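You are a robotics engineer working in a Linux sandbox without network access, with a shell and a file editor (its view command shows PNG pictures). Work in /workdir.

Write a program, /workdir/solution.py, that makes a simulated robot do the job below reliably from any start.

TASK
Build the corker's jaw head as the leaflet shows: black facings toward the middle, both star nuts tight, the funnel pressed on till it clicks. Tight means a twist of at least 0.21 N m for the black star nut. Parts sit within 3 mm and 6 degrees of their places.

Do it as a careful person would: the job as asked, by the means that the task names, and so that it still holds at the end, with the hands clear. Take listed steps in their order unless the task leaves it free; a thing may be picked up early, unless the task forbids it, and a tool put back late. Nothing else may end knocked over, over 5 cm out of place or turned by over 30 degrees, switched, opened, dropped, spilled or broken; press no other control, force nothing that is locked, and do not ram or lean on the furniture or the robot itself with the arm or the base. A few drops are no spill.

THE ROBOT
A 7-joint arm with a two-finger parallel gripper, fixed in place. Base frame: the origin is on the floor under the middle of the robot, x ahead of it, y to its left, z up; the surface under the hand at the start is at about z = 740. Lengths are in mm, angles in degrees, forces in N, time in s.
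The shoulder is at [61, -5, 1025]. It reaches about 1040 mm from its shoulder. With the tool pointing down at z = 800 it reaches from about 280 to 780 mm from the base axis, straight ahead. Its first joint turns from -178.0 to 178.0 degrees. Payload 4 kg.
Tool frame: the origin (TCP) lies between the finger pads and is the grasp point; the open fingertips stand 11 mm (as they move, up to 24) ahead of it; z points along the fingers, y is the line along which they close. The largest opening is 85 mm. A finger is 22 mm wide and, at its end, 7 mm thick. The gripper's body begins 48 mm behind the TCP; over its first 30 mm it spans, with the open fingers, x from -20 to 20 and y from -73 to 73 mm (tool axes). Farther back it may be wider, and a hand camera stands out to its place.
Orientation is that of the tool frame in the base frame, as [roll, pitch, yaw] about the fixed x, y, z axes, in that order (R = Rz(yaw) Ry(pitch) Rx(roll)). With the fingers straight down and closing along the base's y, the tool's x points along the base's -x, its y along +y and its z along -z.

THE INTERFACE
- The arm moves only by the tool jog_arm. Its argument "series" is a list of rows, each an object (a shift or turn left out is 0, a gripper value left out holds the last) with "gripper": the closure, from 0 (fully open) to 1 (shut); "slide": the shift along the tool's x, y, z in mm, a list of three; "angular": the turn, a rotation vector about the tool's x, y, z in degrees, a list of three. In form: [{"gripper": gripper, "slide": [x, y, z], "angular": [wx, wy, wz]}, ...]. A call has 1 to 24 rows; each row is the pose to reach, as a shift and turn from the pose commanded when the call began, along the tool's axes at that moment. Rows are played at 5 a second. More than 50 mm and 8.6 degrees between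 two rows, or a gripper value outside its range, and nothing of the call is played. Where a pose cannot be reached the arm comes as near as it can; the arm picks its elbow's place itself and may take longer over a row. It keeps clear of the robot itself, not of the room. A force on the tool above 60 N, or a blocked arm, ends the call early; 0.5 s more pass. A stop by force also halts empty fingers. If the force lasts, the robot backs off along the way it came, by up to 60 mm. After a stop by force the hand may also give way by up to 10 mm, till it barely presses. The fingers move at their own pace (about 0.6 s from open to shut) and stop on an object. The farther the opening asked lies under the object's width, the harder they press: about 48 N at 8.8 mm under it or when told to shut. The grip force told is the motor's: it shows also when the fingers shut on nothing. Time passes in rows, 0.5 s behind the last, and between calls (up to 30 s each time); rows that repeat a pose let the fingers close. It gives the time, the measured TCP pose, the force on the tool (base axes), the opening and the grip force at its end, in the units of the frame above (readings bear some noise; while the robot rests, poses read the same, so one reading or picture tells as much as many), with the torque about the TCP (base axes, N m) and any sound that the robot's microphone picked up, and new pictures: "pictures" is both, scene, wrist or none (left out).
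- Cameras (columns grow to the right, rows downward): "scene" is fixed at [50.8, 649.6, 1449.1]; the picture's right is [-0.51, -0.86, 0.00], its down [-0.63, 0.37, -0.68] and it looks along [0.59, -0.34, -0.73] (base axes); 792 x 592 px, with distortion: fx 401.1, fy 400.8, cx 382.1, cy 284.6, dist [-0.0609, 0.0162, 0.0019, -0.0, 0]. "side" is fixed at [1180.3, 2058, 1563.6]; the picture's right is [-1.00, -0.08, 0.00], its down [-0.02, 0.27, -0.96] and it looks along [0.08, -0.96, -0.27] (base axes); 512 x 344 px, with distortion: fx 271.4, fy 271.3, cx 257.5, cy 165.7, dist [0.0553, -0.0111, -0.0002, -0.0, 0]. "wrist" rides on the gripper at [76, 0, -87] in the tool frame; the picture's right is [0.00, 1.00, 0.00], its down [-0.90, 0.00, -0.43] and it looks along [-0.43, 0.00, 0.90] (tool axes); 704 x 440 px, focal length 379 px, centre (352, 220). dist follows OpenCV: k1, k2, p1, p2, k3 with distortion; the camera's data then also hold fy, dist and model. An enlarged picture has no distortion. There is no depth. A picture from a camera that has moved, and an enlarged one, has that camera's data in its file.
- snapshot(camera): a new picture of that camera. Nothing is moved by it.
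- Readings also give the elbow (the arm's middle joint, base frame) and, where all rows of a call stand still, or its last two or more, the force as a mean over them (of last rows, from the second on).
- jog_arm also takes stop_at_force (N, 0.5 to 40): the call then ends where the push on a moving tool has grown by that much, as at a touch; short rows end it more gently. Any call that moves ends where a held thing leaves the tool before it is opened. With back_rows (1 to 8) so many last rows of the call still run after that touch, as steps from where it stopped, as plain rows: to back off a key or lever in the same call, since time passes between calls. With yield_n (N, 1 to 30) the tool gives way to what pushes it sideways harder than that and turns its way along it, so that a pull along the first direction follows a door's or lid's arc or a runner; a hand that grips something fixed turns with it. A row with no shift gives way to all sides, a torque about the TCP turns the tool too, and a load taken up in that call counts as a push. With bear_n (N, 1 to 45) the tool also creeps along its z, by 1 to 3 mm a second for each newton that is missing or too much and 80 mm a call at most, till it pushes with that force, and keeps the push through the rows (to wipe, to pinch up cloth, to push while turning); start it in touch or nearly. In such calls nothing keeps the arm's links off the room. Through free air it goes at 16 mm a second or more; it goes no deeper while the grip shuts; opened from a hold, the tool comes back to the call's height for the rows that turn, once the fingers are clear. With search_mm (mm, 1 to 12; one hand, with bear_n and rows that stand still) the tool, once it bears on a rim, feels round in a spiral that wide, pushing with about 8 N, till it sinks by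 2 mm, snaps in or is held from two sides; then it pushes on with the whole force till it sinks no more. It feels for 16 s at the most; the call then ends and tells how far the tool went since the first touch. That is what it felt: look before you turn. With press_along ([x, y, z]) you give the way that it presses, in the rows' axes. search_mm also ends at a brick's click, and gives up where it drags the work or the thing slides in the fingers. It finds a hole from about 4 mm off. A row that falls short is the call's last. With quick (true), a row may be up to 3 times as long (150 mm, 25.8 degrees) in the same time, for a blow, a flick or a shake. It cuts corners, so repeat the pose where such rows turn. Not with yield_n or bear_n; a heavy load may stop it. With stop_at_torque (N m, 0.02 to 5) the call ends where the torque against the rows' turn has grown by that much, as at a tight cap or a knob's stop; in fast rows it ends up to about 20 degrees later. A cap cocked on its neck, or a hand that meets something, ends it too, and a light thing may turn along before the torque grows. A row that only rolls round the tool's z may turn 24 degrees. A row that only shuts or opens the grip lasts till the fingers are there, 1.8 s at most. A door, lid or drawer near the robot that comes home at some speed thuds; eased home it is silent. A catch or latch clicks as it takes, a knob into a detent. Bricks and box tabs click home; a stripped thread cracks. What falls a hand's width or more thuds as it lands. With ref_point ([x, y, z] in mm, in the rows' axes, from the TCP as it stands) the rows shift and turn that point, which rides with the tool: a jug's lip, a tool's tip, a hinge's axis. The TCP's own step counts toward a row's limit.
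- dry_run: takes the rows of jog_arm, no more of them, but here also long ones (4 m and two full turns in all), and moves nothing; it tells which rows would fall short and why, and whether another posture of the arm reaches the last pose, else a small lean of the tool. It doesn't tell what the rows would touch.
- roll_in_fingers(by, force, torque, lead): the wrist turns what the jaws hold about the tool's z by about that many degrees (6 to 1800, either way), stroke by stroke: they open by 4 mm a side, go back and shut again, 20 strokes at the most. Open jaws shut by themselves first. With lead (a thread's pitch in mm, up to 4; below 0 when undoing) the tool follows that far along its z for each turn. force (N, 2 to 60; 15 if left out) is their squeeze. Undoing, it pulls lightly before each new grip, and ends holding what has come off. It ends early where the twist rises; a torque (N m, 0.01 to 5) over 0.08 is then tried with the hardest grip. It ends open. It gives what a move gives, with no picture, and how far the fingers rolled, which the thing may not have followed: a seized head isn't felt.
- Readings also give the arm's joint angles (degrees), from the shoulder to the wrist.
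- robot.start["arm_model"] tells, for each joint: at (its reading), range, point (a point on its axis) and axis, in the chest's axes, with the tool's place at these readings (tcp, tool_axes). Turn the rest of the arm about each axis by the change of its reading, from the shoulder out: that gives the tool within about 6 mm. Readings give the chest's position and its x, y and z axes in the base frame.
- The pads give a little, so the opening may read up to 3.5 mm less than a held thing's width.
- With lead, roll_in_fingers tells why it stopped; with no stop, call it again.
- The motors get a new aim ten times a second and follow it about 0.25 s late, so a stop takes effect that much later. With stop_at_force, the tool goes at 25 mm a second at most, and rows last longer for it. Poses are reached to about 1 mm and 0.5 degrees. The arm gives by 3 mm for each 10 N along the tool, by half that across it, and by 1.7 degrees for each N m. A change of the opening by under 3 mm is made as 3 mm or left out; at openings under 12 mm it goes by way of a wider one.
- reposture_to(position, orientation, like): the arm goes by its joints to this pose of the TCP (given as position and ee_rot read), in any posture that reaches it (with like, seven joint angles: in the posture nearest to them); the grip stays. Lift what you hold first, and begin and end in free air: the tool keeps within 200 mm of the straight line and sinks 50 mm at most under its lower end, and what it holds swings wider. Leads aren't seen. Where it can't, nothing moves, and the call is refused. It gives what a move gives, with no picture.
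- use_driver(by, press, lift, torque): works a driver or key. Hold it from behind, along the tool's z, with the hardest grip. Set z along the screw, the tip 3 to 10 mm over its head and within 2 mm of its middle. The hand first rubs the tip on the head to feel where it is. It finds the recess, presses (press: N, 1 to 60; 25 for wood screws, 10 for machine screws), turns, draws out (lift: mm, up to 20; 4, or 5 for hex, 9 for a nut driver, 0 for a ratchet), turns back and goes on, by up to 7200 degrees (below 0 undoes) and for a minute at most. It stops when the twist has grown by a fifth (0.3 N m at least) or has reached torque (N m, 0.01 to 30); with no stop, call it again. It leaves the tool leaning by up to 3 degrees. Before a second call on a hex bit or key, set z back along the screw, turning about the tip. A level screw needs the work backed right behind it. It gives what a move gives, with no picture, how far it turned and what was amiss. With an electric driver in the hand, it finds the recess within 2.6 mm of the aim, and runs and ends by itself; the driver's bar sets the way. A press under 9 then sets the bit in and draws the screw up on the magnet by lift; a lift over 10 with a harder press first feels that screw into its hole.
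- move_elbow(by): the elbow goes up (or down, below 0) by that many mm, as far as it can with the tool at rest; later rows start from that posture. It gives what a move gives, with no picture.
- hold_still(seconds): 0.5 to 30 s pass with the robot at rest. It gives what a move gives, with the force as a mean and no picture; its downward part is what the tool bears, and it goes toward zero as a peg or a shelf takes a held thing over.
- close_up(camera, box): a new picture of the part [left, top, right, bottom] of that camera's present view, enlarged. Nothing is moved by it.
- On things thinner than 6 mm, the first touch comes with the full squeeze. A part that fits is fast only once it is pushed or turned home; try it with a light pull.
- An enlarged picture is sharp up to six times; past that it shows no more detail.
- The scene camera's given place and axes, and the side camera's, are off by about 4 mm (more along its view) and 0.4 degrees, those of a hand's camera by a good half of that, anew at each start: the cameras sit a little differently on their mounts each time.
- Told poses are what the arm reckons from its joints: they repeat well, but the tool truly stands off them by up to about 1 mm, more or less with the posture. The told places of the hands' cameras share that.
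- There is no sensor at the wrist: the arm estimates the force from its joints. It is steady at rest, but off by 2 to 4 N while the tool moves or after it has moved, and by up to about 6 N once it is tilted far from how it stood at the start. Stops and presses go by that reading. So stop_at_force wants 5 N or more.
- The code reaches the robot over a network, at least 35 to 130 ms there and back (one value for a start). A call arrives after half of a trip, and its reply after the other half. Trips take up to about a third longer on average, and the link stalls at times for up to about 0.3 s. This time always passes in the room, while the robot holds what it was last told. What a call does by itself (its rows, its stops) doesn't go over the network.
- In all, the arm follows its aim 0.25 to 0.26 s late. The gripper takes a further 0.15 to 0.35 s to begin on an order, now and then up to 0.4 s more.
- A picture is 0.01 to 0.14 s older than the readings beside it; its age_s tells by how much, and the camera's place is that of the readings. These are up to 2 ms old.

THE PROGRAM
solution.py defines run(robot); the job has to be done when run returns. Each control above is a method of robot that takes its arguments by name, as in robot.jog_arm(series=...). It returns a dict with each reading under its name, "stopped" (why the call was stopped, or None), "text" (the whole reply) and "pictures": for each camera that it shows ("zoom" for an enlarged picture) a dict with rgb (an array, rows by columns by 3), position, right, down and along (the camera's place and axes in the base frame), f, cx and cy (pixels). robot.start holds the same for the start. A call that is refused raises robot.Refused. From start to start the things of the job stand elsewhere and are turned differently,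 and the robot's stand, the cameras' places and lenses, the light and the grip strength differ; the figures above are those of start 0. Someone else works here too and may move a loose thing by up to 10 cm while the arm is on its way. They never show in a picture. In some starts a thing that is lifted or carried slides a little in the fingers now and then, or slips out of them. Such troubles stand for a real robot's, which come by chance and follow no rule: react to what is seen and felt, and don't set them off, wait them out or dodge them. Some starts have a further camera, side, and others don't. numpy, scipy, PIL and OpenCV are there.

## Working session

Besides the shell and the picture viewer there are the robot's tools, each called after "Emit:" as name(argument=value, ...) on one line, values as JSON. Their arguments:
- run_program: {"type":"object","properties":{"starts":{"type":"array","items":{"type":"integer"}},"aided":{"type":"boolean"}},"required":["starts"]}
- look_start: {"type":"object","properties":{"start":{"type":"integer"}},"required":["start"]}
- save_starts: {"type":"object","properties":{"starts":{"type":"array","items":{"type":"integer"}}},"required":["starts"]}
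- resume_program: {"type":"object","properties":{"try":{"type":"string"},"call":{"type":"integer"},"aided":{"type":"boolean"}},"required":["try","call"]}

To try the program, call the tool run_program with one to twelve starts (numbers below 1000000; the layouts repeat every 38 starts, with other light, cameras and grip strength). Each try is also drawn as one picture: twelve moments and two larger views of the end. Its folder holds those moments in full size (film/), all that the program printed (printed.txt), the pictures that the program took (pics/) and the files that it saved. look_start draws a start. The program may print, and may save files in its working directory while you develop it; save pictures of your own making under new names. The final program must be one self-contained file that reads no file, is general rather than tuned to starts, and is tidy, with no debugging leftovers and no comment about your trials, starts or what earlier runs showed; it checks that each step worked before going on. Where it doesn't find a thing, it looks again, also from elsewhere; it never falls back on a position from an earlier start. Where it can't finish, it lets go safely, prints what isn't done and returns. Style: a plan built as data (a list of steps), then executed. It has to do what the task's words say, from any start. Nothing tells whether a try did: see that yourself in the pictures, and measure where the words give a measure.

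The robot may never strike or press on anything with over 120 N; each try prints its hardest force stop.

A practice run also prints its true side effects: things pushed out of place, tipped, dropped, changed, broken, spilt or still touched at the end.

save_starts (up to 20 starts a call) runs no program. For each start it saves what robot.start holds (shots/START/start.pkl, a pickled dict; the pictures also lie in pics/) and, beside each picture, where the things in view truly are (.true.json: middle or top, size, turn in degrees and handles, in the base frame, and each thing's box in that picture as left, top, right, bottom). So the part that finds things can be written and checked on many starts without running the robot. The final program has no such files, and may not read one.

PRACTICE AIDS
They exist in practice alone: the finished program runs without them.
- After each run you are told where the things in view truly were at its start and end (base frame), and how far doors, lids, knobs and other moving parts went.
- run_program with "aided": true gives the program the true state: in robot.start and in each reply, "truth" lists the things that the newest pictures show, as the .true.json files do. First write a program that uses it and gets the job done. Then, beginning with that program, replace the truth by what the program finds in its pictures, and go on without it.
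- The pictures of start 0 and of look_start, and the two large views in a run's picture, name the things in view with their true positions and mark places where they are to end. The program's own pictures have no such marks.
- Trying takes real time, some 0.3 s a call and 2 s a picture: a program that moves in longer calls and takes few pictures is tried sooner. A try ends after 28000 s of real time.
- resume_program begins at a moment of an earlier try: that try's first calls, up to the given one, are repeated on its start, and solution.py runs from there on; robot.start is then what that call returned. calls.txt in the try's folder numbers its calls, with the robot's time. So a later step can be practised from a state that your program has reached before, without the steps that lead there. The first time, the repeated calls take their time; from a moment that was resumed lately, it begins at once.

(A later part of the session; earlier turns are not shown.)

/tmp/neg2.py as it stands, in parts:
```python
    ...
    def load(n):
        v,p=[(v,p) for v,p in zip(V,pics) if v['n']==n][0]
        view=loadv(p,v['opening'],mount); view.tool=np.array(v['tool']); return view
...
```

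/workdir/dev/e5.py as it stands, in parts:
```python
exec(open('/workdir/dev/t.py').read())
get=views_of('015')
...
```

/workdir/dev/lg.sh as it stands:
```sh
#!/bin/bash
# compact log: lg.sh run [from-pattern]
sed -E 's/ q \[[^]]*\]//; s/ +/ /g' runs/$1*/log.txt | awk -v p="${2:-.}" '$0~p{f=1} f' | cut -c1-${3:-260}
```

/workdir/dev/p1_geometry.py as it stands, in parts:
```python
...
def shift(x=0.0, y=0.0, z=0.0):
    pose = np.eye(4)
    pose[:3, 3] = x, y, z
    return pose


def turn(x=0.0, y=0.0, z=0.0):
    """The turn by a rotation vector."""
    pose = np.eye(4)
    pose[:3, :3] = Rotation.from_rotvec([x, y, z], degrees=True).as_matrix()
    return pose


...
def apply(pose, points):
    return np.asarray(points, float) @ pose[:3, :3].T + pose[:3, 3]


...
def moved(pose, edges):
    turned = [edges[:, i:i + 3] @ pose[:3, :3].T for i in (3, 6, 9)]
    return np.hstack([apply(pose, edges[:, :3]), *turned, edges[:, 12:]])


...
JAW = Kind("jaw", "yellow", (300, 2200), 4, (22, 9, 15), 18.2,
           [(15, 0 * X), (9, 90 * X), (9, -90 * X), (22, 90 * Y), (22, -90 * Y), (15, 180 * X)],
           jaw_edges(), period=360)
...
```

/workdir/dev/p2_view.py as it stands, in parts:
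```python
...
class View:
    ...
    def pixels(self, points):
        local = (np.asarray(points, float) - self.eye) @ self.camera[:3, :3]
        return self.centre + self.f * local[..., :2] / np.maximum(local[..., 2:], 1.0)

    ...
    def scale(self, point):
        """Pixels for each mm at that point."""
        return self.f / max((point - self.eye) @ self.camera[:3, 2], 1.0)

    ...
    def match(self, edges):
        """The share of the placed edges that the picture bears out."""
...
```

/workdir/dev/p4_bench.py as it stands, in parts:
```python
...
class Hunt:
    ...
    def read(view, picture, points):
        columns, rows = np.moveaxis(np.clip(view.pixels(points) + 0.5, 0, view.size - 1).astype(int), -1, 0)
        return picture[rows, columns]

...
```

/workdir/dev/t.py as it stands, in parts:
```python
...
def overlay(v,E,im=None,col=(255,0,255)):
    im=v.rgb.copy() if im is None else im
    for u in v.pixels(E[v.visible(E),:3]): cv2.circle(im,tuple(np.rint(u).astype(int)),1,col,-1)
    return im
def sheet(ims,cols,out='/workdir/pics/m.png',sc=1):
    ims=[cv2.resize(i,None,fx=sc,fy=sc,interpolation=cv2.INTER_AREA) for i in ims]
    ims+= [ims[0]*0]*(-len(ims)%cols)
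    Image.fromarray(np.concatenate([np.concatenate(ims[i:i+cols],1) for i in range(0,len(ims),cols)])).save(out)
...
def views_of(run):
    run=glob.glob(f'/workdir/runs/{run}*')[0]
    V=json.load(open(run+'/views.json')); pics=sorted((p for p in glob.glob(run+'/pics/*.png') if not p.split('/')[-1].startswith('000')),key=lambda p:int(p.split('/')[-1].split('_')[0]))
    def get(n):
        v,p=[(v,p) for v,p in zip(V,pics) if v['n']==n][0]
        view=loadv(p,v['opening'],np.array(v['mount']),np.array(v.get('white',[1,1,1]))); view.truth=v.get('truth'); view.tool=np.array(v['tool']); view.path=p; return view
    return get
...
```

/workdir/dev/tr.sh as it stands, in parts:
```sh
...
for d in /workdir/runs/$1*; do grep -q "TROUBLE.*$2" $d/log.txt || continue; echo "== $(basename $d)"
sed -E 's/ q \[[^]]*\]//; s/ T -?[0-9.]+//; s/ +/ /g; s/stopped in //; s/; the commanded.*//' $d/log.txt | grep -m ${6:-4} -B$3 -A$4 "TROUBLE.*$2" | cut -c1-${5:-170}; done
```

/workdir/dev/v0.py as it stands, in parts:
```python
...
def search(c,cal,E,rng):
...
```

Emit:
run_program(starts=[18,39,40,42,43,45,46,47], aided=true)

```text
start 18: the program ran to its end; ended at 429 s after 300 calls; force stops 0; side effects: none; picture: runs/024_start18/film.png
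truly, at the start (base frame, mm): outlet bush middle [452.0, 116.0, 746.0], turned -40.0 degrees; brass corker jaw middle [613.0, 294.0, 755.0], turned 121.0 degrees; red jaw spring middle [602.0, -59.0, 754.0], turned 68.0 degrees; brass corker jaw middle [496.0, 328.0, 755.0], turned 78.0 degrees; red jaw spring middle [462.0, -114.0, 754.0], turned -127.0 degrees; brass corker jaw middle [422.0, 475.0, 755.0], turned -33.0 degrees; red jaw spring middle [674.0, 265.0, 754.0], turned 35.0 degrees; brass corker jaw middle [386.0, 222.0, 755.0], turned 87.0 degrees; red jaw spring middle [661.0, 115.0, 754.0], turned -28.0 degrees; jaw cover middle [698.0, -135.0, 756.0], turned -113.0 degrees; black star nut middle [551.0, -247.0, 748.0], turned -87.0 degrees; black star nut middle [414.0, 22.0, 748.0], turned -157.0 degrees; cork guide funnel middle [640.0, 469.0, 757.0], turned -52.0 degrees; jaw housing middle [570.0, 100.0, 776.0], turned -90.0 degrees
truly, at the end (base frame, mm): outlet bush middle [571.0, 100.0, 755.0], turned -104.0 degrees; brass corker jaw middle [613.0, 294.0, 755.0], turned 121.0 degrees; red jaw spring middle [602.0, -59.0, 754.0], turned 68.0 degrees; brass corker jaw middle [561.0, 122.0, 776.0], turned 1.0 degrees; red jaw spring middle [462.0, -114.0, 754.0], turned -127.0 degrees; brass corker jaw middle [511.0, 274.0, 755.0], turned 163.0 degrees; red jaw spring middle [674.0, 265.0, 754.0], turned 35.0 degrees; brass corker jaw middle [592.0, 109.0, 776.0], turned -90.0 degrees; red jaw spring middle [661.0, 115.0, 754.0], turned -28.0 degrees; jaw cover middle [698.0, -135.0, 756.0], turned -113.0 degrees; black star nut middle [551.0, -247.0, 748.0], turned -87.0 degrees; black star nut middle [414.0, 22.0, 748.0], turned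 -157.0 degrees; cork guide funnel middle [640.0, 469.0, 757.0], turned -52.0 degrees; jaw housing middle [570.0, 100.0, 776.0], turned -90.0 degrees; plate rest middle [698.0, -135.0, 746.0], turned -113.0 degrees
55 DROP outlet bush at [-0. -0.]
144 the arm fell short of its goal
147 the arm fell short of its goal
164 the arm fell short of its goal
167 the arm fell short of its goal
202 the jaw slipped out of the fingers
211 the arm fell short of its goal
249 the arm fell short of its goal
261 the arm fell short of its goal
266 the arm fell short of its goal
270 the arm fell short of its goal
274 the arm fell short of its goal
278 the arm fell short of its goal
297 the arm fell short of its goal
Stopped because the arm fell short of its goal. Not done: jaw 3 in the pocket, jaw 4 in the pocket, spring 1 in its slot, spring 2 in its slot, spring 3 in its slot, spring 4 in its slot, cover on the studs, star nut 1 tight, star nut 2 tight, funnel clicked into the cover.

start 39: the program ran to its end; ended at 1114 s after 605 calls; force stops 0; side effects: none; picture: runs/024_start39/film.png
truly, at the start (base frame, mm): outlet bush middle [754.0, 163.0, 746.0], turned -85.0 degrees; brass corker jaw middle [519.0, 180.0, 755.0], turned 106.0 degrees; red jaw spring middle [432.0, 96.0, 754.0], turned 118.0 degrees; brass corker jaw middle [616.0, 285.0, 755.0], turned 34.0 degrees; red jaw spring middle [513.0, -68.0, 754.0], turned 61.0 degrees; brass corker jaw middle [693.0, 292.0, 755.0], turned -58.0 degrees; red jaw spring middle [473.0, 117.0, 754.0], turned 170.0 degrees; brass corker jaw middle [824.0, 240.0, 755.0], turned 44.0 degrees; red jaw spring middle [650.0, -201.0, 754.0], turned 28.0 degrees; jaw cover middle [738.0, -117.0, 756.0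], turned -80.0 degrees; black star nut middle [563.0, -229.0, 748.0], turned -110.0 degrees; black star nut middle [685.0, -251.0, 748.0], turned 93.0 degrees; cork guide funnel middle [757.0, 59.0, 757.0], turned 152.0 degrees
truly, at the end (base frame, mm): outlet bush middle [620.0, 100.0, 755.0], turned -110.0 degrees; brass corker jaw middle [643.0, 109.0, 776.0], turned -90.0 degrees; red jaw spring middle [660.0, 108.0, 775.0], turned 103.0 degrees; brass corker jaw middle [611.0, 122.0, 776.0], turned -1.0 degrees; red jaw spring middle [580.0, 91.0, 775.0], turned 75.0 degrees; brass corker jaw middle [598.0, 91.0, 776.0], turned 89.0 degrees; brass corker jaw middle [629.0, 78.0, 776.0], turned 180.0 degrees; jaw cover middle [620.0, 99.0, 795.0], turned -90.0 degrees; black star nut middle [620.0, 24.0, 807.0], turned -35.0 degrees; black star nut middle [621.0, 176.0, 807.0], turned -157.0 degrees; cork guide funnel middle [620.0, 99.0, 810.0], turned 152.0 degrees; jaw housing middle [620.0, 100.0, 776.0], turned -90.0 degrees; plate rest middle [739.0, -117.0, 746.0], turned -81.0 degrees
56 DROP outlet bush at [ 0. -0.]
228 DROP spring at [-19.  38.]
298 DROP spring at [ 13. -53.]
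362 DROP star nut at [ 7. 37.]

start 40: the program ran to its end; ended at 1177 s after 618 calls; force stops 0; side effects: none; picture: runs/024_start40/film.png
truly, at the start (base frame, mm): outlet bush middle [699.0, 350.0, 746.0], turned 33.0 degrees; brass corker jaw middle [570.0, 305.0, 755.0], turned 159.0 degrees; red jaw spring middle [809.0, 54.0, 754.0], turned 147.0 degrees; brass corker jaw middle [634.0, 224.0, 755.0], turned 171.0 degrees; red jaw spring middle [715.0, -62.0, 754.0], turned -60.0 degrees; brass corker jaw middle [734.0, 58.0, 755.0], turned -120.0 degrees; red jaw spring middle [681.0, -259.0, 754.0], turned -80.0 degrees; brass corker jaw middle [768.0, 180.0, 755.0], turned 124.0 degrees; red jaw spring middle [751.0, -306.0, 754.0], turned -169.0 degrees; jaw cover middle [591.0, -175.0, 756.0], turned -108.0 degrees; black star nut middle [746.0, -13.0, 748.0], turned -155.0 degrees; black star nut middle [695.0, -160.0, 748.0], turned -52.0 degrees; cork guide funnel middle [477.0, 362.0, 757.0], turned 25.0 degrees
truly, at the end (base frame, mm): outlet bush middle [621.0, 49.0, 755.0], turned 11.0 degrees; brass corker jaw middle [642.0, 59.0, 776.0], turned -91.0 degrees; red jaw spring middle [580.0, 41.0, 775.0], turned 147.0 degrees; brass corker jaw middle [611.0, 72.0, 776.0], turned -1.0 degrees; red jaw spring middle [660.0, 58.0, 775.0], turned -60.0 degrees; brass corker jaw middle [597.0, 41.0, 776.0], turned 90.0 degrees; brass corker jaw middle [629.0, 27.0, 776.0], turned 180.0 degrees; jaw cover middle [620.0, 49.0, 795.0], turned 90.0 degrees; black star nut middle [619.0, -27.0, 807.0], turned 21.0 degrees; black star nut middle [621.0, 125.0, 807.0], turned 142.0 degrees; cork guide funnel middle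 [620.0, 49.0, 810.0], turned -133.0 degrees; jaw housing middle [620.0, 49.0, 776.0], turned -90.0 degrees; plate rest middle [591.0, -175.0, 746.0], turned -108.0 degrees
146 DROP jaw at [48. -2.]
238 DROP jaw at [  9. -22.]
515 DROP funnel at [-1. -0.]

start 42: the program ran to its end; ended at 1360 s after 692 calls; force stops 0; side effects: none; picture: runs/024_start42/film.png
truly, at the start (base frame, mm): outlet bush middle [472.0, 123.0, 746.0], turned 127.0 degrees; brass corker jaw middle [391.0, 66.0, 755.0], turned 116.0 degrees; red jaw spring middle [463.0, -91.0, 754.0], turned -152.0 degrees; brass corker jaw middle [560.0, 223.0, 755.0], turned 8.0 degrees; red jaw spring middle [394.0, -334.0, 754.0], turned 142.0 degrees; brass corker jaw middle [402.0, -41.0, 755.0], turned 17.0 degrees; red jaw spring middle [542.0, -262.0, 754.0], turned -107.0 degrees; brass corker jaw middle [379.0, 230.0, 755.0], turned 101.0 degrees; red jaw spring middle [578.0, -326.0, 754.0], turned -27.0 degrees; jaw cover middle [669.0, -253.0, 756.0], turned -79.0 degrees; black star nut middle [522.0, -497.0, 748.0], turned -21.0 degrees; black star nut middle [550.0, -187.0, 748.0], turned -115.0 degrees; cork guide funnel middle [653.0, 191.0, 757.0], turned 103.0 degrees; jaw housing middle [570.0, 0.0, 776.0], turned -90.0 degrees
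truly, at the end (base frame, mm): outlet bush middle [571.0, 0.0, 755.0], turned 104.0 degrees; brass corker jaw middle [593.0, 9.0, 776.0], turned -90.0 degrees; red jaw spring middle [611.0, 9.0, 775.0], turned -137.0 degrees; brass corker jaw middle [580.0, -22.0, 776.0], turned 180.0 degrees; brass corker jaw middle [561.0, 22.0, 776.0], turned 0.0 degrees; red jaw spring middle [531.0, -8.0, 775.0], turned -77.0 degrees; brass corker jaw middle [548.0, -9.0, 776.0], turned 90.0 degrees; jaw cover middle [571.0, 0.0, 795.0], turned -90.0 degrees; black star nut middle [570.0, -76.0, 807.0], turned -38.0 degrees; black star nut middle [571.0, 76.0, 807.0], turned 141.0 degrees; cork guide funnel middle [571.0, 0.0, 810.0], turned -161.0 degrees; jaw housing middle [570.0, 0.0, 776.0], turned -90.0 degrees; plate rest middle [669.0, -253.0, 746.0], turned -79.0 degrees; leaflet middle [880.0, -15.0, 873.0], turned -76.0 degrees
60 DROP outlet bush at [0. 1.]
277 DROP cover at [ 17. -27.]
333 DROP star nut at [ 5. 39.]
458 the star nut slipped out of the fingers
636 DROP funnel at [17. 28.]

start 43: the program ran to its end; ended at 1130 s after 596 calls; force stops 0; side effects: none; picture: runs/024_start43/film.png
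truly, at the start (base frame, mm): outlet bush middle [707.0, 9.0, 746.0], turned -88.0 degrees; brass corker jaw middle [330.0, 196.0, 755.0], turned -60.0 degrees; red jaw spring middle [406.0, -135.0, 754.0], turned -149.0 degrees; brass corker jaw middle [732.0, 152.0, 755.0], turned -12.0 degrees; red jaw spring middle [511.0, -444.0, 754.0], turned -19.0 degrees; brass corker jaw middle [581.0, 163.0, 755.0], turned 131.0 degrees; red jaw spring middle [632.0, -360.0, 754.0], turned 85.0 degrees; brass corker jaw middle [687.0, 66.0, 755.0], turned 140.0 degrees; red jaw spring middle [448.0, -184.0, 754.0], turned -108.0 degrees; jaw cover middle [695.0, -242.0, 756.0], turned -128.0 degrees; black star nut middle [450.0, -60.0, 748.0], turned 123.0 degrees; black star nut middle [475.0, -374.0, 748.0], turned 103.0 degrees; cork guide funnel middle [436.0, 59.0, 757.0], turned -6.0 degrees; plate rest middle [695.0, -242.0, 746.0], turned -128.0 degrees; jaw housing middle [570.0, 0.0, 776.0], turned -90.0 degrees
truly, at the end (base frame, mm): outlet bush middle [570.0, 0.0, 755.0], turned -54.0 degrees; brass corker jaw middle [591.0, 9.0, 776.0], turned -91.0 degrees; red jaw spring middle [608.0, 9.0, 775.0], turned -137.0 degrees; brass corker jaw middle [579.0, -22.0, 776.0], turned -180.0 degrees; red jaw spring middle [529.0, -9.0, 775.0], turned 26.0 degrees; brass corker jaw middle [560.0, 22.0, 776.0], turned 0.0 degrees; brass corker jaw middle [548.0, -9.0, 776.0], turned 90.0 degrees; jaw cover middle [569.0, 0.0, 795.0], turned -90.0 degrees; black star nut middle [570.0, 76.0, 807.0], turned -38.0 degrees; black star nut middle [569.0, -76.0, 807.0], turned -39.0 degrees; cork guide funnel middle [569.0, 0.0, 810.0], turned -21.0 degrees;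 jaw housing middle [570.0, 0.0, 776.0], turned -90.0 degrees; plate rest middle [695.0, -242.0, 746.0], turned -128.0 degrees
195 DROP spring at [40. 10.]
238 DROP spring at [-9. 40.]
321 DROP cover at [ 66. -96.]
348 the cover is not well gripped
414 the cover slipped out of the fingers

start 45: the program ran to its end; ended at 669 s after 411 calls; force stops 0; side effects: none; picture: runs/024_start45/film.png
truly, at the start (base frame, mm): outlet bush middle [627.0, 401.0, 746.0], turned -17.0 degrees; brass corker jaw middle [674.0, 277.0, 755.0], turned -77.0 degrees; red jaw spring middle [426.0, 88.0, 754.0], turned 54.0 degrees; brass corker jaw middle [722.0, 173.0, 755.0], turned -79.0 degrees; red jaw spring middle [630.0, -265.0, 754.0], turned 91.0 degrees; brass corker jaw middle [506.0, 380.0, 755.0], turned -17.0 degrees; red jaw spring middle [666.0, -4.0, 754.0], turned 114.0 degrees; brass corker jaw middle [643.0, 525.0, 755.0], turned -122.0 degrees; red jaw spring middle [375.0, -264.0, 754.0], turned -30.0 degrees; jaw cover middle [636.0, -141.0, 756.0], turned -113.0 degrees; black star nut middle [370.0, -48.0, 748.0], turned 163.0 degrees; black star nut middle [422.0, -276.0, 748.0], turned 124.0 degrees; cork guide funnel middle [356.0, 477.0, 757.0], turned 89.0 degrees; jaw housing middle [570.0, 150.0, 776.0], turned -90.0 degrees
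truly, at the end (base frame, mm): outlet bush middle [571.0, 150.0, 755.0], turned -48.0 degrees; brass corker jaw middle [561.0, 172.0, 776.0], turned 0.0 degrees; red jaw spring middle [568.0, 148.0, 772.0], turned 27.0 degrees; brass corker jaw middle [547.0, 140.0, 776.0], turned 90.0 degrees; red jaw spring middle [530.0, 141.0, 775.0], turned 94.0 degrees; brass corker jaw middle [592.0, 159.0, 776.0], turned 90.0 degrees; red jaw spring middle [561.0, 190.0, 775.0], turned 24.0 degrees; brass corker jaw middle [579.0, 127.0, 776.0], turned -180.0 degrees; jaw cover middle [636.0, -141.0, 756.0], turned -113.0 degrees; black star nut middle [370.0, -48.0, 748.0], turned 163.0 degrees; black star nut middle [422.0, -276.0, 748.0], turned 124.0 degrees; cork guide funnel middle [356.0, 477.0, 757.0], turned 89.0 degrees; jaw housing middle [570.0, 150.0, 776.0], turned -90.0 degrees; plate rest middle [636.0, -141.0, 746.0], turned -113.0 degrees
89 DROP jaw at [ 6. 79.]
228 DROP spring at [40.  9.]
293 DROP spring at [  25. -124.]
350 no spring was found that can be taken
359 no spring was found that can be taken
368 no spring was found that can be taken
379 no spring was found that can be taken
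389 no spring was found that can be taken
399 no spring was found that can be taken
409 no spring was found that can be taken
Stopped because no spring was found that can be taken. Not done: spring 4 in its slot, cover on the studs, star nut 1 tight, star nut 2 tight, funnel clicked into the cover.

start 46: the program ran to its end; ended at 304 s after 220 calls; force stops 0; side effects: none; picture: runs/024_start46/film.png
truly, at the start (base frame, mm): outlet bush middle [566.0, 29.0, 746.0], turned -164.0 degrees; brass corker jaw middle [716.0, 339.0, 755.0], turned -28.0 degrees; red jaw spring middle [476.0, -152.0, 754.0], turned 76.0 degrees; brass corker jaw middle [699.0, 547.0, 755.0], turned -37.0 degrees; red jaw spring middle [577.0, -57.0, 754.0], turned -127.0 degrees; brass corker jaw middle [529.0, 465.0, 755.0], turned 58.0 degrees; red jaw spring middle [500.0, -9.0, 754.0], turned -158.0 degrees; brass corker jaw middle [452.0, 228.0, 755.0], turned 123.0 degrees; red jaw spring middle [692.0, 200.0, 754.0], turned 26.0 degrees; jaw cover middle [658.0, -51.0, 756.0], turned -83.0 degrees; black star nut middle [742.0, -35.0, 748.0], turned 45.0 degrees; black star nut middle [569.0, -124.0, 748.0], turned 80.0 degrees; cork guide funnel middle [432.0, 343.0, 757.0], turned -22.0 degrees; plate rest middle [658.0, -51.0, 746.0], turned -83.0 degrees; jaw housing middle [570.0, 200.0, 776.0], turned -90.0 degrees
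truly, at the end (base frame, mm): outlet bush middle [566.0, 29.0, 746.0], turned -164.0 degrees; brass corker jaw middle [716.0, 339.0, 755.0], turned -28.0 degrees; red jaw spring middle [476.0, -152.0, 754.0], turned 76.0 degrees; brass corker jaw middle [699.0, 547.0, 755.0], turned -37.0 degrees; red jaw spring middle [577.0, -57.0, 754.0], turned -127.0 degrees; brass corker jaw middle [529.0, 465.0, 755.0], turned 58.0 degrees; red jaw spring middle [500.0, -9.0, 754.0], turned -158.0 degrees; brass corker jaw middle [452.0, 228.0, 755.0], turned 123.0 degrees; red jaw spring middle [692.0, 200.0, 754.0], turned 26.0 degrees; jaw cover middle [658.0, -51.0, 756.0], turned -83.0 degrees; black star nut middle [742.0, -35.0, 748.0], turned 45.0 degrees; black star nut middle [569.0, -124.0, 748.0], turned 80.0 degrees; cork guide funnel middle [432.0, 343.0, 757.0], turned -22.0 degrees; plate rest middle [658.0, -51.0, 746.0], turned -83.0 degrees; jaw housing middle [570.0, 200.0, 776.0], turned -90.0 degrees
34 the arm fell short of its goal
65 the arm fell short of its goal
96 the arm fell short of its goal
127 the arm fell short of its goal
156 the arm fell short of its goal
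184 the arm fell short of its goal
216 the arm fell short of its goal
Stopped because the arm fell short of its goal. Not done: outlet bush pressed into the bore, jaw 1 in the pocket, jaw 2 in the pocket, jaw 3 in the pocket, jaw 4 in the pocket, spring 1 in its slot, spring 2 in its slot, spring 3 in its slot, spring 4 in its slot, cover on the studs, star nut 1 tight, star nut 2 tight, funnel clicked into the cover.

start 47: the program ran to its end; ended at 1005 s after 531 calls; force stops 0; side effects: none; picture: runs/024_start47/film.png
truly, at the start (base frame, mm): outlet bush middle [721.0, 70.0, 746.0], turned 19.0 degrees; brass corker jaw middle [336.0, 222.0, 755.0], turned 132.0 degrees; red jaw spring middle [450.0, 137.0, 754.0], turned -152.0 degrees; brass corker jaw middle [638.0, 354.0, 755.0], turned -133.0 degrees; red jaw spring middle [672.0, 66.0, 754.0], turned -128.0 degrees; brass corker jaw middle [722.0, 366.0, 755.0], turned 31.0 degrees; red jaw spring middle [742.0, 227.0, 754.0], turned 99.0 degrees; brass corker jaw middle [555.0, 298.0, 755.0], turned -161.0 degrees; red jaw spring middle [653.0, -39.0, 754.0], turned -50.0 degrees; jaw cover middle [629.0, -165.0, 756.0], turned -89.0 degrees; black star nut middle [717.0, -85.0, 748.0], turned 70.0 degrees; black star nut middle [438.0, 65.0, 748.0], turned 122.0 degrees; cork guide funnel middle [445.0, 364.0, 757.0], turned -93.0 degrees
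truly, at the end (base frame, mm): outlet bush middle [571.0, 99.0, 755.0], turned 15.0 degrees; brass corker jaw middle [593.0, 109.0, 776.0], turned -90.0 degrees; red jaw spring middle [610.0, 108.0, 775.0], turned -167.0 degrees; brass corker jaw middle [548.0, 90.0, 776.0], turned 90.0 degrees; red jaw spring middle [531.0, 90.0, 775.0], turned -128.0 degrees; brass corker jaw middle [579.0, 77.0, 776.0], turned -180.0 degrees; red jaw spring middle [580.0, 60.0, 775.0], turned -141.0 degrees; brass corker jaw middle [562.0, 122.0, 776.0], turned -1.0 degrees; red jaw spring middle [562.0, 140.0, 775.0], turned -96.0 degrees; jaw cover middle [571.0, 99.0, 795.0], turned 89.0 degrees; black star nut middle [570.0, 23.0, 807.0], turned -96.0 degrees; black star nut middle [571.0, 175.0, 807.0], turned -39.0 degrees; cork guide funnel middle [571.0, 99.0, 810.0], turned -138.0 degrees; jaw housing middle [570.0, 99.0, 776.0], turned -90.0 degrees; plate rest middle [629.0, -165.0, 746.0], turned -89.0 degrees
266 DROP cover at [-1.  0.]
308 the star nut is not well gripped
323 DROP star nut at [-0. 76.]
```

```bash
cd /workdir; f() { sed -E 's/T -?[0-9.]+ //; s/ F \[[^]]*\]//; s/ +/ /g; s/out of reach, approached as far as the arm can//' | cut -c1-${1:-170}; }; echo --46; grep -B9 -m1 "TROUBLE 34" runs/024_start46/log.txt | grep -v "  fit" | f 230; echo --18; grep -B7 -m1 "TROUBLE 144" runs/024_start18/log.txt | grep -v "  fit" | f 230; grep -A3 -m1 "TROUBLE 144" runs/024_start18/log.txt | f 200; grep -B4 -m1 "TROUBLE 249" runs/024_start18/log.txt | f 230; grep -B5 -m1 "TROUBLE 266" runs/024_start18/log.txt | f 230
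```

```text
--46
 . 33 jog_ 8 [400.8, 299.8, 1040.5] [-179.8, -0.2, 36.4] w 85.3 0.1 t 42 q [175, -43, 93, 84, 43, 91, -42] : row 8 (row 8: joint 1 at its end (1 is at the shoulder); short by 28.0 m
 . 34 jog_ 1 [400.8, 299.7, 1040.5] [-179.8, -0.2, 36.9] w 85.3 0.1 t 42 q [175, -43, 93, 84, 43, 91, -41] : row 1 (row 1: joint 1 at its end (1 is at the shoulder); short by 22.0 m
TROUBLE 34 the arm fell short of its goal
--18
 . 138 jog_ 1 [385.2, 230.1, 809.6] [179.9, 0.1, 87.8] w 39.9 0.1 t 214 q [83, 66, 87, 115, 111, -77, -62] 
 . 139 jog_ 12 {'stop_at_force': 10} [385.2, 230.3, 781.9] [179.9, 0.1, 87.8] w 39.9 0.1 t 217 q [82, 68, 84, 116, 107, -75, -60] 
 . 140 jog_ 1 [385.2, 230.3, 782.0] [179.9, 0.1, 87.8] w 17.8 32.1 t 218 q [82, 68, 84, 116, 107, -75, -60] 
 . 141 jog_ 3 [385.0, 230.8, 842.5] [179.9, 0.1, 87.8] w 17.8 32.4 t 219 q [84, 62, 91, 114, 115, -80, -64] 
 . 142 jog_ 2 [384.8, 230.8, 868.8] [179.9, 0.1, 87.8] w 17.8 33.3 t 220 q [85, 60, 93, 112, 119, -81, -66] 
 . 143 jog_ 23 [532.3, 153.4, 867.9] [-179.7, 0.1, -35.2] w 17.8 32.7 t 224 q [54, 86, 116, 92, 94, -116, -175] : row 17 (row 17: joint 6, 7 at its end (1 is at the shoulder); short by 1
 . 144 jog_ 6 [532.3, 153.6, 868.2] [-179.7, 0.1, -35.2] w 17.8 32.6 t 225 q [54, 86, 116, 93, 94, -116, -175] : row 1 (row 1: joint 6, 7 at its end (1 is at the shoulder); short by 10.
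TROUBLE 144 the arm fell short of its goal
TROUBLE 144 the arm fell short of its goal
 . 145 jog_ 2 [531.7, 153.7, 898.3] [-179.7, 0.1, -35.2] w 17.8 32.5 t 226 q [54, 83, 117, 90, 97, -117, -175] 
STEP jaw 1 in the pocket 1
 regroup False
 plan_grasp G[428.2 468.5 782.2 -32.4 180. ] w18.2 o40 True
 . 247 jog_ 1 [568.5, 121.3, 864.7] [180.0, -0.1, 0.9] w 40.2 0.1 t 364 q [51, 63, 83, 87, 116, -85, -146] 
 . 248 jog_ 10 [536.4, 278.3, 864.3] [-179.9, 0.0, -13.7] w 40.2 0.1 t 366 q [64, 83, 110, 80, 93, -111, -175] : row 5 (row 5: joint 7 at its end (1 is at the shoulder); short by 26.0 m
 . 249 jog_ 5 [534.4, 279.9, 863.4] [-179.9, 0.0, -13.2] w 40.2 0.1 t 367 q [64, 82, 108, 80, 94, -109, -175] : row 1 (row 1: joint 7 at its end (1 is at the shoulder); short by 32.0 m
TROUBLE 249 the arm fell short of its goal
 setting_place [503.8 275.1 782. -18.6 179.8]
 . 263 jog_ 3 [528.8, 222.3, 897.7] [-179.8, 0.3, -23.9] w 17.8 37.5 t 391 q [60, 83, 116, 85, 95, -117, -175] : row 2 (row 2: joint 6, 7 at its end (1 is at the shoulder); short by 30.
 . 264 jog_ 2 [513.9, 252.0, 898.0] [-179.4, 0.0, -20.1] w 17.8 37.5 t 392 q [64, 82, 116, 86, 95, -116, -175] : row 2 (row 2: joint 6, 7 at its end (1 is at the shoulder); short by 13.
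 . 265 jog_ 3 [507.9, 263.3, 839.3] [-179.5, -0.1, -18.8] w 17.8 37.7 t 393 q [65, 91, 117, 90, 87, -117, -175] : row 2 (row 2: joint 6, 7 at its end (1 is at the shoulder); short by 10.
 . 266 jog_ 1 [504.4, 269.4, 816.2] [-179.9, 0.1, -18.4] w 17.8 37.7 t 394 q [69, 84, 103, 90, 96, -103, -175] : row 1 (row 1: joint 7 at its end (1 is at the shoulder); short by 11.0 m
TROUBLE 266 the arm fell short of its goal
```

```bash
cd /workdir && dev/lg.sh 024_start45 "TROUBLE 89" 200 | awk '/STEP jaw 2/{exit} 1' | grep -vE "^ \. |^ housing|^ off|^ fit.* 0\.[0-3][0-9]?$" | cut -c1-120 | head -30; python3 - <<'E'
import json
V=json.load(open('/workdir/runs/024_start45/views.json'))
last=None
for v in V:
    t=[t[1:] for t in v['truth'] if 'brass' in t[0] and t[5]>5]
    if t and t!=last: print(v['n'],t,end='; '); last=t
print()
for v in V:
    t=[t[1:] for t in v['truth'] if 'spring' in t[0] and (t[5]>5 or t[3] not in (754,775))]
    if t and t!=last and v['n']>290: print(v['n'],t,end='; '); last=t
E
echo; dev/lg.sh 024_start45 "TROUBLE 293" 200 | awk '/TROUBLE 359/{exit} 1' | grep -E "hunt|plan_grasp|setting|in_fingers|seated|STEP|regroup" | cut -c1-120
```

```text
TROUBLE 89 DROP jaw at [ 6. 79.]
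STEP jaw 1 in the pocket 1
 fit v94 jaw [559.5 290. 749.7 8.5 90. ] 1.0
 regroup False
 plan_grasp G[560.3 284.4 771.2 -81.5 145. ] w44 o66 False
 fit v102 jaw [571.2 284.3 755.7 -81.7 0. ] 0.42
 fit v102 jaw [ 559.5 289.7 749.7 -171.2 90. ] 0.94
 fit v102 jaw [559.5 289.7 749.7 8.6 90. ] 0.42
 plan_grasp G[558.4 296.4 765.8 98.8 140. ] w44 o66 False
 fit v107 jaw [ 559.9 291.1 749.7 -171.7 90. ] 0.77
 setting_place [534.1 352.9 763.4 -58. 130.2]
 plan_grasp G[551.2 344.3 782.8 32.1 180. ] w18.2 o40 True
 fit v123 jaw [544. 339.1 755.7 31.9 0. ] 0.65
 ref v131 [ 0.51 0.88 -0.21] [ 1.09 -0.02 0.1 ] 0.84
 in_fingers [-0.83 -0.53 0. ] [ 0. -0. -0.14]
 ref v140 [-0. -0.01 -0.07] [ 0. 0. -0.06] 0.8
 seated True
93 [[559.0, 289.0, 749.0, 8.0, 90]]; 123 [[543.0, 338.0, 755.0, -148.0, 180]]; 131 [[592.0, 160.0, 813.0, 90.0, 180]]; 140 [[592.0, 159.0, 776.0, 90.0, 180]]; 
297 [[568.0, 148.0, 772.0, 27.0, 17], [693.0, 45.0, 748.0, -40.0, 90]]; 323 [[568.0, 148.0, 772.0, 27.0, 17], [519.0, -18.0, 754.0, 93.0, 180]]; 331 [[568.0, 148.0, 772.0, 27.0, 17], [530.0, 141.0, 812.0, 94.0, 180]]; 339 [[568.0, 148.0, 772.0, 27.0, 17], [530.0, 141.0, 775.0, 94.0, 180]]; 
STEP spring 3 in its slot 1
 hunt spring v301 v303 v305 [694.2 45.3 749.5 139.3 90. ] 0.9 5
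 regroup False
 plan_grasp None
 plan_grasp G[ 690.2 40.6 769.1 -130.7 145. ] w16.0 o26 False
 setting_place [519. -37.9 765.1 88. 124.8]
 plan_grasp None
 plan_grasp G[515.2 -17.6 782.3 -2.1 180. ] w16.0 o38 True
 in_fingers [ 1. -0.38 0. ] [-0. 0. 0.]
 seated True
STEP spring 4 in its slot 0
 plan_grasp None
 hunt spring v346 v348 v350 [567.8 148.3 780.8 -89.4 22.1] 0.51 5
STEP spring 4 in its slot 1
 regroup False
 plan_grasp None
 hunt spring v355 v357 v359 [ 567.9 148.1 780.2 -145.7 21.9] 0.52 5
```

```bash
cd /workdir && dev/lg.sh 024_start45 "TROUBLE 89" 200 | grep -E "^ fit v(94|9[5-9]|10[0-9]) jaw" | cut -c1-70; cat > /tmp/a.py <<'E'
exec(open('/workdir/dev/t.py').read())
g=views_of('024_start45'); V=json.load(open('/workdir/runs/024_start45/views.json'))
ns=[v['n'] for v in V if 93<v['n']<=140 and v['name']=='zoom']; print(ns)
ns=[n for n in ns if n in (94,97,98,99,102,107,123,131,140)][:6]+[131,140]
ims=[]
for n in ns[:6]:
    i=g(n).rgb.copy(); cv2.putText(i,str(n),(10,40),0,1.2,(255,0,255),2); ims.append(i)
sheet(ims,3,sc=0.6)
E
python3 /tmp/a.py; grep -E "^   \. " runs/024_start46/log.txt | head -22 | sed -E 's/ F \[.* q / q /; s/ +/ /g; s/out of reach.*/OOR/; s/stopped.*//' | cut -c1-120; echo; grep -E "^   \. " runs/024_start18/log.txt | sed -E 's/ F \[.* q / q /; s/ +/ /g; s/out of reach.*/OOR/; s/stopped.*//; s/\{.*\}//' | awk -F'q \\[' '{split($2,a,", "); if (a[6]+0<15 && !s) {s=NR}; L[NR]=$0} END{for(i=s-5;i<s+3;i++) print L[i]}' | cut -c1-130
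```

```text
 fit v94 jaw [571.7 281.6 755.7 -81.9 0. ] 0.28
 fit v94 jaw [559.5 290. 749.7 8.5 90. ] 1.0
 fit v94 jaw [559.5 290. 749.7 8.7 90. ] 0.38
 fit v94 jaw [ 571.8 289. 762.7 -157.4 90. ] 0.0
 fit v94 jaw [572.4 291.6 762.7 98.3 90. ] 0.0
 fit v94 jaw [563.9 287. 755.7 9.1 180. ] 0.23
 fit v97 jaw [560.1 288.8 749.7 8.4 90. ] 0.27
 fit v102 jaw [571.2 284.3 755.7 -81.7 0. ] 0.42
 fit v102 jaw [ 559.5 289.7 749.7 -171.2 90. ] 0.94
 fit v102 jaw [559.5 289.7 749.7 8.6 90. ] 0.42
 fit v102 jaw [572.3 291.6 762.7 97.9 90. ] 0.0
 fit v102 jaw [572.2 291.7 762.7 98.6 90. ] 0.0
 fit v102 jaw [562.1 296.1 755.7 8.7 180. ] 0.38
 fit v107 jaw [ 559.9 291.1 749.7 -171.7 90. ] 0.77
[94, 97, 102, 107, 123, 131, 140]
 . 1 jog_ 22 [593.8, 83.8, 1044.9] [180.0, -10.2, 8.0] q [160, -29, 136, 76, 22, 71, -15] 
 . 3 jog_ 4 [575.7, 201.2, 965.0] [179.9, 0.0, 19.2] q [174, -44, 130, 70, 32, 79, -23] 
 . 5 jog_ 1 [576.0, 201.1, 964.9] [-180.0, 0.0, 19.1] q [174, -44, 130, 70, 32, 79, -22] 
 . 6 jog_ 3 [615.2, 151.7, 890.2] [-180.0, 0.3, 0.2] q [171, -50, 135, 71, 34, 71, -36] 
 . 7 jog_ 2 [614.7, 151.3, 812.1] [-180.0, 0.1, -0.1] q [171, -55, 137, 77, 38, 62, -40] 
 . 8 jog_ 11 {'stop_at_force': 6} [615.0, 151.7, 799.0] [-180.0, 0.1, -0.1] q [171, -57, 135, 77, 42, 61, -42] 
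 . 9 jog_ 3 [614.6, 151.1, 865.8] [-179.9, 0.0, -0.2] q [169, -53, 131, 74, 39, 69, -40] 
 . 10 jog_ 1 [614.5, 151.7, 864.7] [-179.9, 0.0, -0.1] q [169, -53, 131, 74, 39, 69, -40] 
 . 11 jog_ 2 [570.5, 141.2, 864.4] [-179.9, -0.1, -0.1] q [166, -48, 131, 85, 38, 63, -43] 
 . 13 jog_ 12 [570.4, 201.6, 865.0] [-179.9, -0.3, -90.1] q [174, -50, 132, 80, 38, 66, -137] 
 . 15 jog_ 12 [570.9, 201.7, 864.7] [180.0, 0.0, 0.3] q [168, -58, 112, 81, 54, 75, -57] 
 . 17 jog_ 2 [571.4, 261.1, 865.4] [179.9, 0.0, 0.1] q [175, -62, 110, 74, 57, 80, -62] 
 . 19 jog_ 12 [570.5, 202.4, 865.0] [-179.8, 0.0, 90.2] q [165, -69, 96, 80, 68, 87, 25] 
 . 21 jog_ 11 [570.6, 202.1, 864.6] [179.7, -0.1, 177.9] q [165, -75, 86, 81, 75, 95, 110] 
 . 23 jog_ 2 [570.6, 201.0, 890.2] [179.9, 0.0, 178.0] q [165, -72, 85, 79, 73, 96, 111] 
 . 24 jog_ 22 [497.2, 43.6, 1040.0] [-180.0, -0.3, 4.7] q [137, -38, 97, 87, 37, 87, -35] 
 . 33 jog_ 8 [400.8, 299.8, 1040.5] [-179.8, -0.2, 36.4] q [175, -43, 93, 84, 43, 91, -42] OOR
 . 34 jog_ 1 [400.8, 299.7, 1040.5] [-179.8, -0.2, 36.9] q [175, -43, 93, 84, 43, 91, -41] OOR
 . 35 jog_ 2 [402.3, 298.3, 1072.0] [-179.5, -0.9, 36.4] q [175, -45, 86, 80, 46, 98, -44] 
 . 36 jog_ 8 [592.3, 85.6, 1044.8] [-180.0, -9.8, 8.2] q [148, -50, 89, 77, 57, 91, -39] 
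 . 38 jog_ 4 [573.6, 199.2, 964.7] [179.9, -0.1, 19.1] q [166, -59, 96, 72, 58, 94, -39] 
 . 40 jog_ 1 [574.2, 198.3, 964.6] [179.8, -0.1, 19.0] q [166, -59, 96, 71, 58, 94, -39] 

 . 82 jog_ 1 [495.1, 522.5, 773.7] [180.0, -37.6, 138.1] q [27, 77, -26, 35, -11, 77, 105] 
 . 83 jog_ 3 [495.1, 521.9, 833.4] [-180.0, -37.5, 138.1] q [27, 72, -26, 35, -11, 81, 102] 
 . 84 jog_ 3 [495.4, 522.5, 890.2] [179.9, -37.5, 138.1] q [28, 69, -26, 31, -12, 87, 99] 
 . 85 jog_ 12 [438.1, 487.3, 929.9] [179.9, -11.5, 48.0] q [60, 39, 14, 73, -9, 56, 2] 
 . 86 jog_ 1 [438.4, 487.1, 929.8] [179.9, -11.5, 48.0] q [60, 39, 14, 73, -9, 56, 2] 
 . 89 jog_ 5 [491.4, 506.6, 865.4] [-179.8, -50.1, 50.3] q [41, 42, -10, 109, -10, -22, 15] 
 . 90 jog_ 2 [491.0, 506.5, 810.3] [-179.8, -50.1, 50.3] q [41, 49, -11, 110, -8, -29, 14] 
 . 92 jog_ 1 [491.1, 506.3, 809.9] [-179.7, -50.0, 50.7] q [40, 49, -11, 110, -7, -29, 14] 
```

View /workdir/pics/m.png

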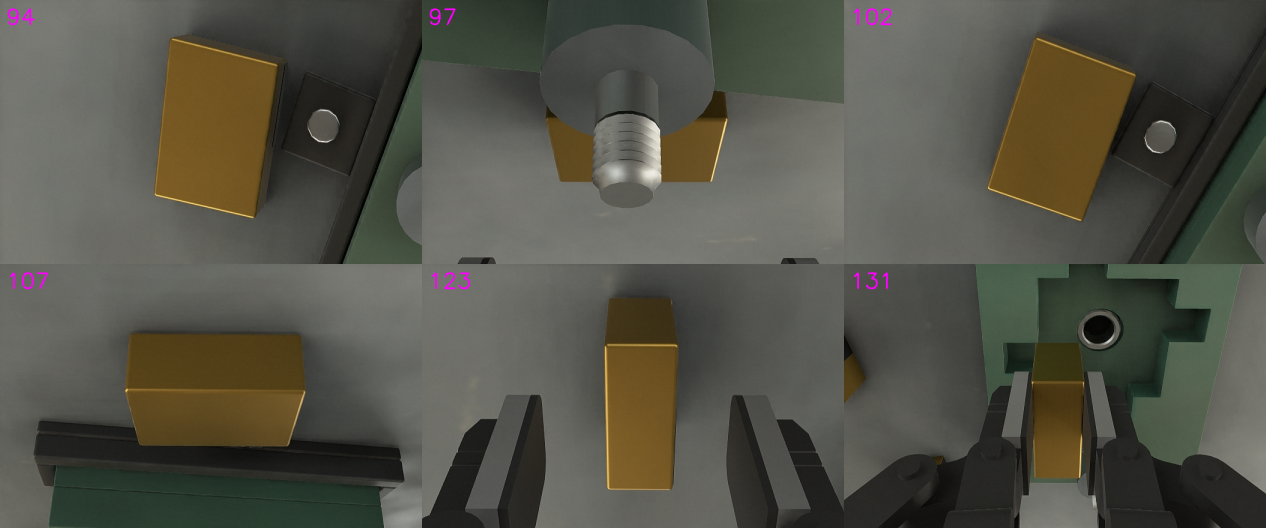

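```bash
cd /workdir && cat > /tmp/a.py <<'E'
exec(open('/workdir/dev/t.py').read())
import re,pickle
for s in range(20):
    try: print(s,[int(q) for q in pickle.load(open(f'/workdir/shots/{s}/start.pkl','rb'))['joint angles']],end=' ')
    except Exception as e: pass
print()
for d in sorted(glob.glob('/workdir/runs/02[234]*')):
    l=[l for l in open(d+'/log.txt') if l.startswith('   . ')][0]; q=json.loads(re.search(r'q (\[.*?\])',l).group(1))
    if q[1]<0 or abs(q[4])>70 or q[5]<20: print(d[-12:],q)
c=[]
for run in ('022_start0','022_start1','022_start3','022_start17','024_start40','022_start13'):
    g=views_of(run)
    for l in open(f'/workdir/runs/{run}/log.txt'):
        m=re.match(r'  fit v(\d+) jaw \[([^\]]*)\] (\S+)',l)
        if m and float(m.group(3))>0.85 and int(m.group(1))<300:
            p=np.array(m.group(2).split(),float)
            if p[4]>1: continue
            v=g(int(m.group(1))); pose=shift(*p[:3])@turn(z=p[3]); e=apply(inv(pose),v.eye); d=norm(e); e/=d
            c.append((-e[1]/d**.5,e[0]/d**.5,v,pose))
ims=[]
for k in (0,1):
    for a in sorted(c,key=lambda a:-a[k])[:3]:
        v,pose=a[2:]; u=v.pixels(pose[:3,3]); r=32*v.scale(pose[:3,3]); im=overlay(v,moved(pose,JAW.edges)[::3])
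        ims.append(cv2.resize(cv2.getRectSubPix(im,(int(2*r),int(2*r)),tuple(map(float,u))),(400,400)))
sheet(ims,3)
E
python3 /tmp/a.py
```

```text
0 [9, 28, 42, 79, -19, 79, -146] 1 [12, 15, 38, 93, -9, 74, -152] 2 [-30, 25, -71, 81, 23, 89, 141] 3 [72, 18, 3, 76, -1, 84, 110] 4 [-30, 25, -63, 92, 23, 77, 143] 5 [42, 16, -3, 92, 0, 71, 134] 6 [-4, 13, 35, 82, -8, 85, -140] 7 [18, 26, 44, 88, -19, 72, -151] 8 [15, 21, 33, 85, -11, 77, -161] 9 [-11, 33, -48, 79, 24, 77, 143] 10 [15, 15, -25, 80, 6, 85, 138] 11 [44, 14, -6, 90, 1, 75, 128] 12 [-17, 26, 29, 71, -13, 85, -134] 13 [-29, 25, -63, 91, 23, 77, 142] 14 [24, 26, -15, 71, 6, 82, 140] 15 [39, 22, -7, 84, 3, 72, 132] 16 [-29, 24, -69, 81, 23, 89, 142] 17 [0, 12, 17, 86, -3, 81, -162] 18 [52, 16, -1, 89, 0, 73, 125] 19 [21, 26, -18, 70, 7, 84, 141] 
/024_start46 [160, -29, 136, 76, 22, 71, -15]Traceback (most recent call last):
  File "/tmp/a.py", line 18, in <module>
    v=g(int(m.group(1))); pose=shift(*p[:3])@turn(z=p[3]); e=apply(inv(pose),v.eye); d=norm(e); e/=d
  File "<string>", line 25, in get
IndexError: list index out of range
```

View /workdir/pics/m.png

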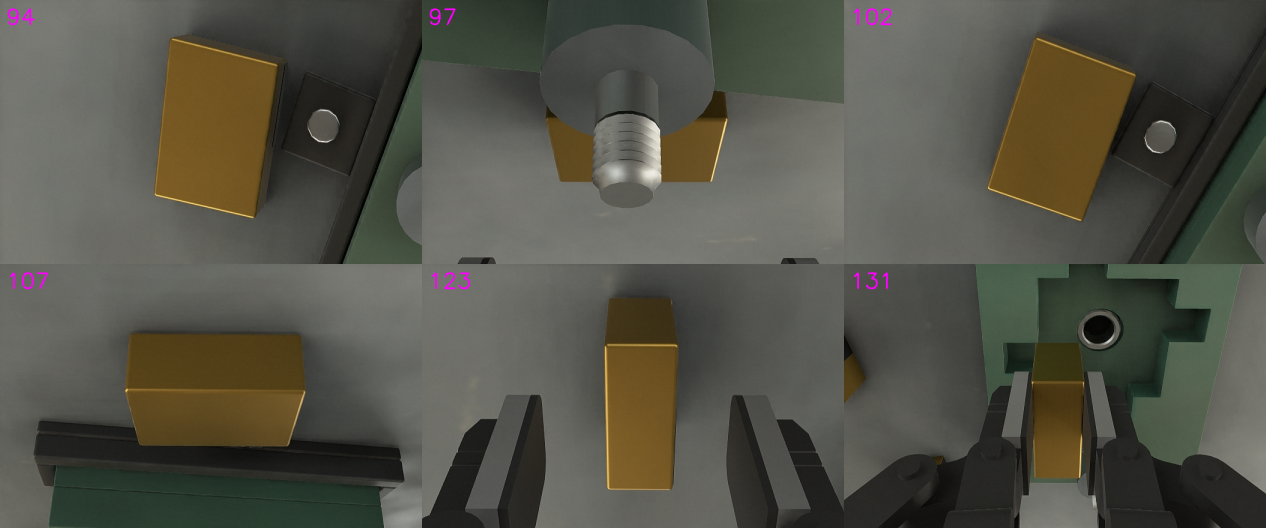

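```bash
cd /workdir && sed -i "s/^            v=g(int(m.group(1))); pose/            try: v=g(int(m.group(1)))\n            except IndexError: print('skip',run,m.group(1)); continue\n            pose/; /^for s in range(20)/,/^    if q\[1\]/d" /tmp/a.py && python3 /tmp/a.py | head -3; ls runs/022_start0/ runs/022_start0/pics | head -12
```

```text
skip 022_start1 84
skip 022_start1 106
skip 022_start1 127
runs/022_start0/:
calls.txt
film
film.png
log.txt
pics
printed.txt
solution.py
views.json

runs/022_start0/pics:
000_scene.json
```

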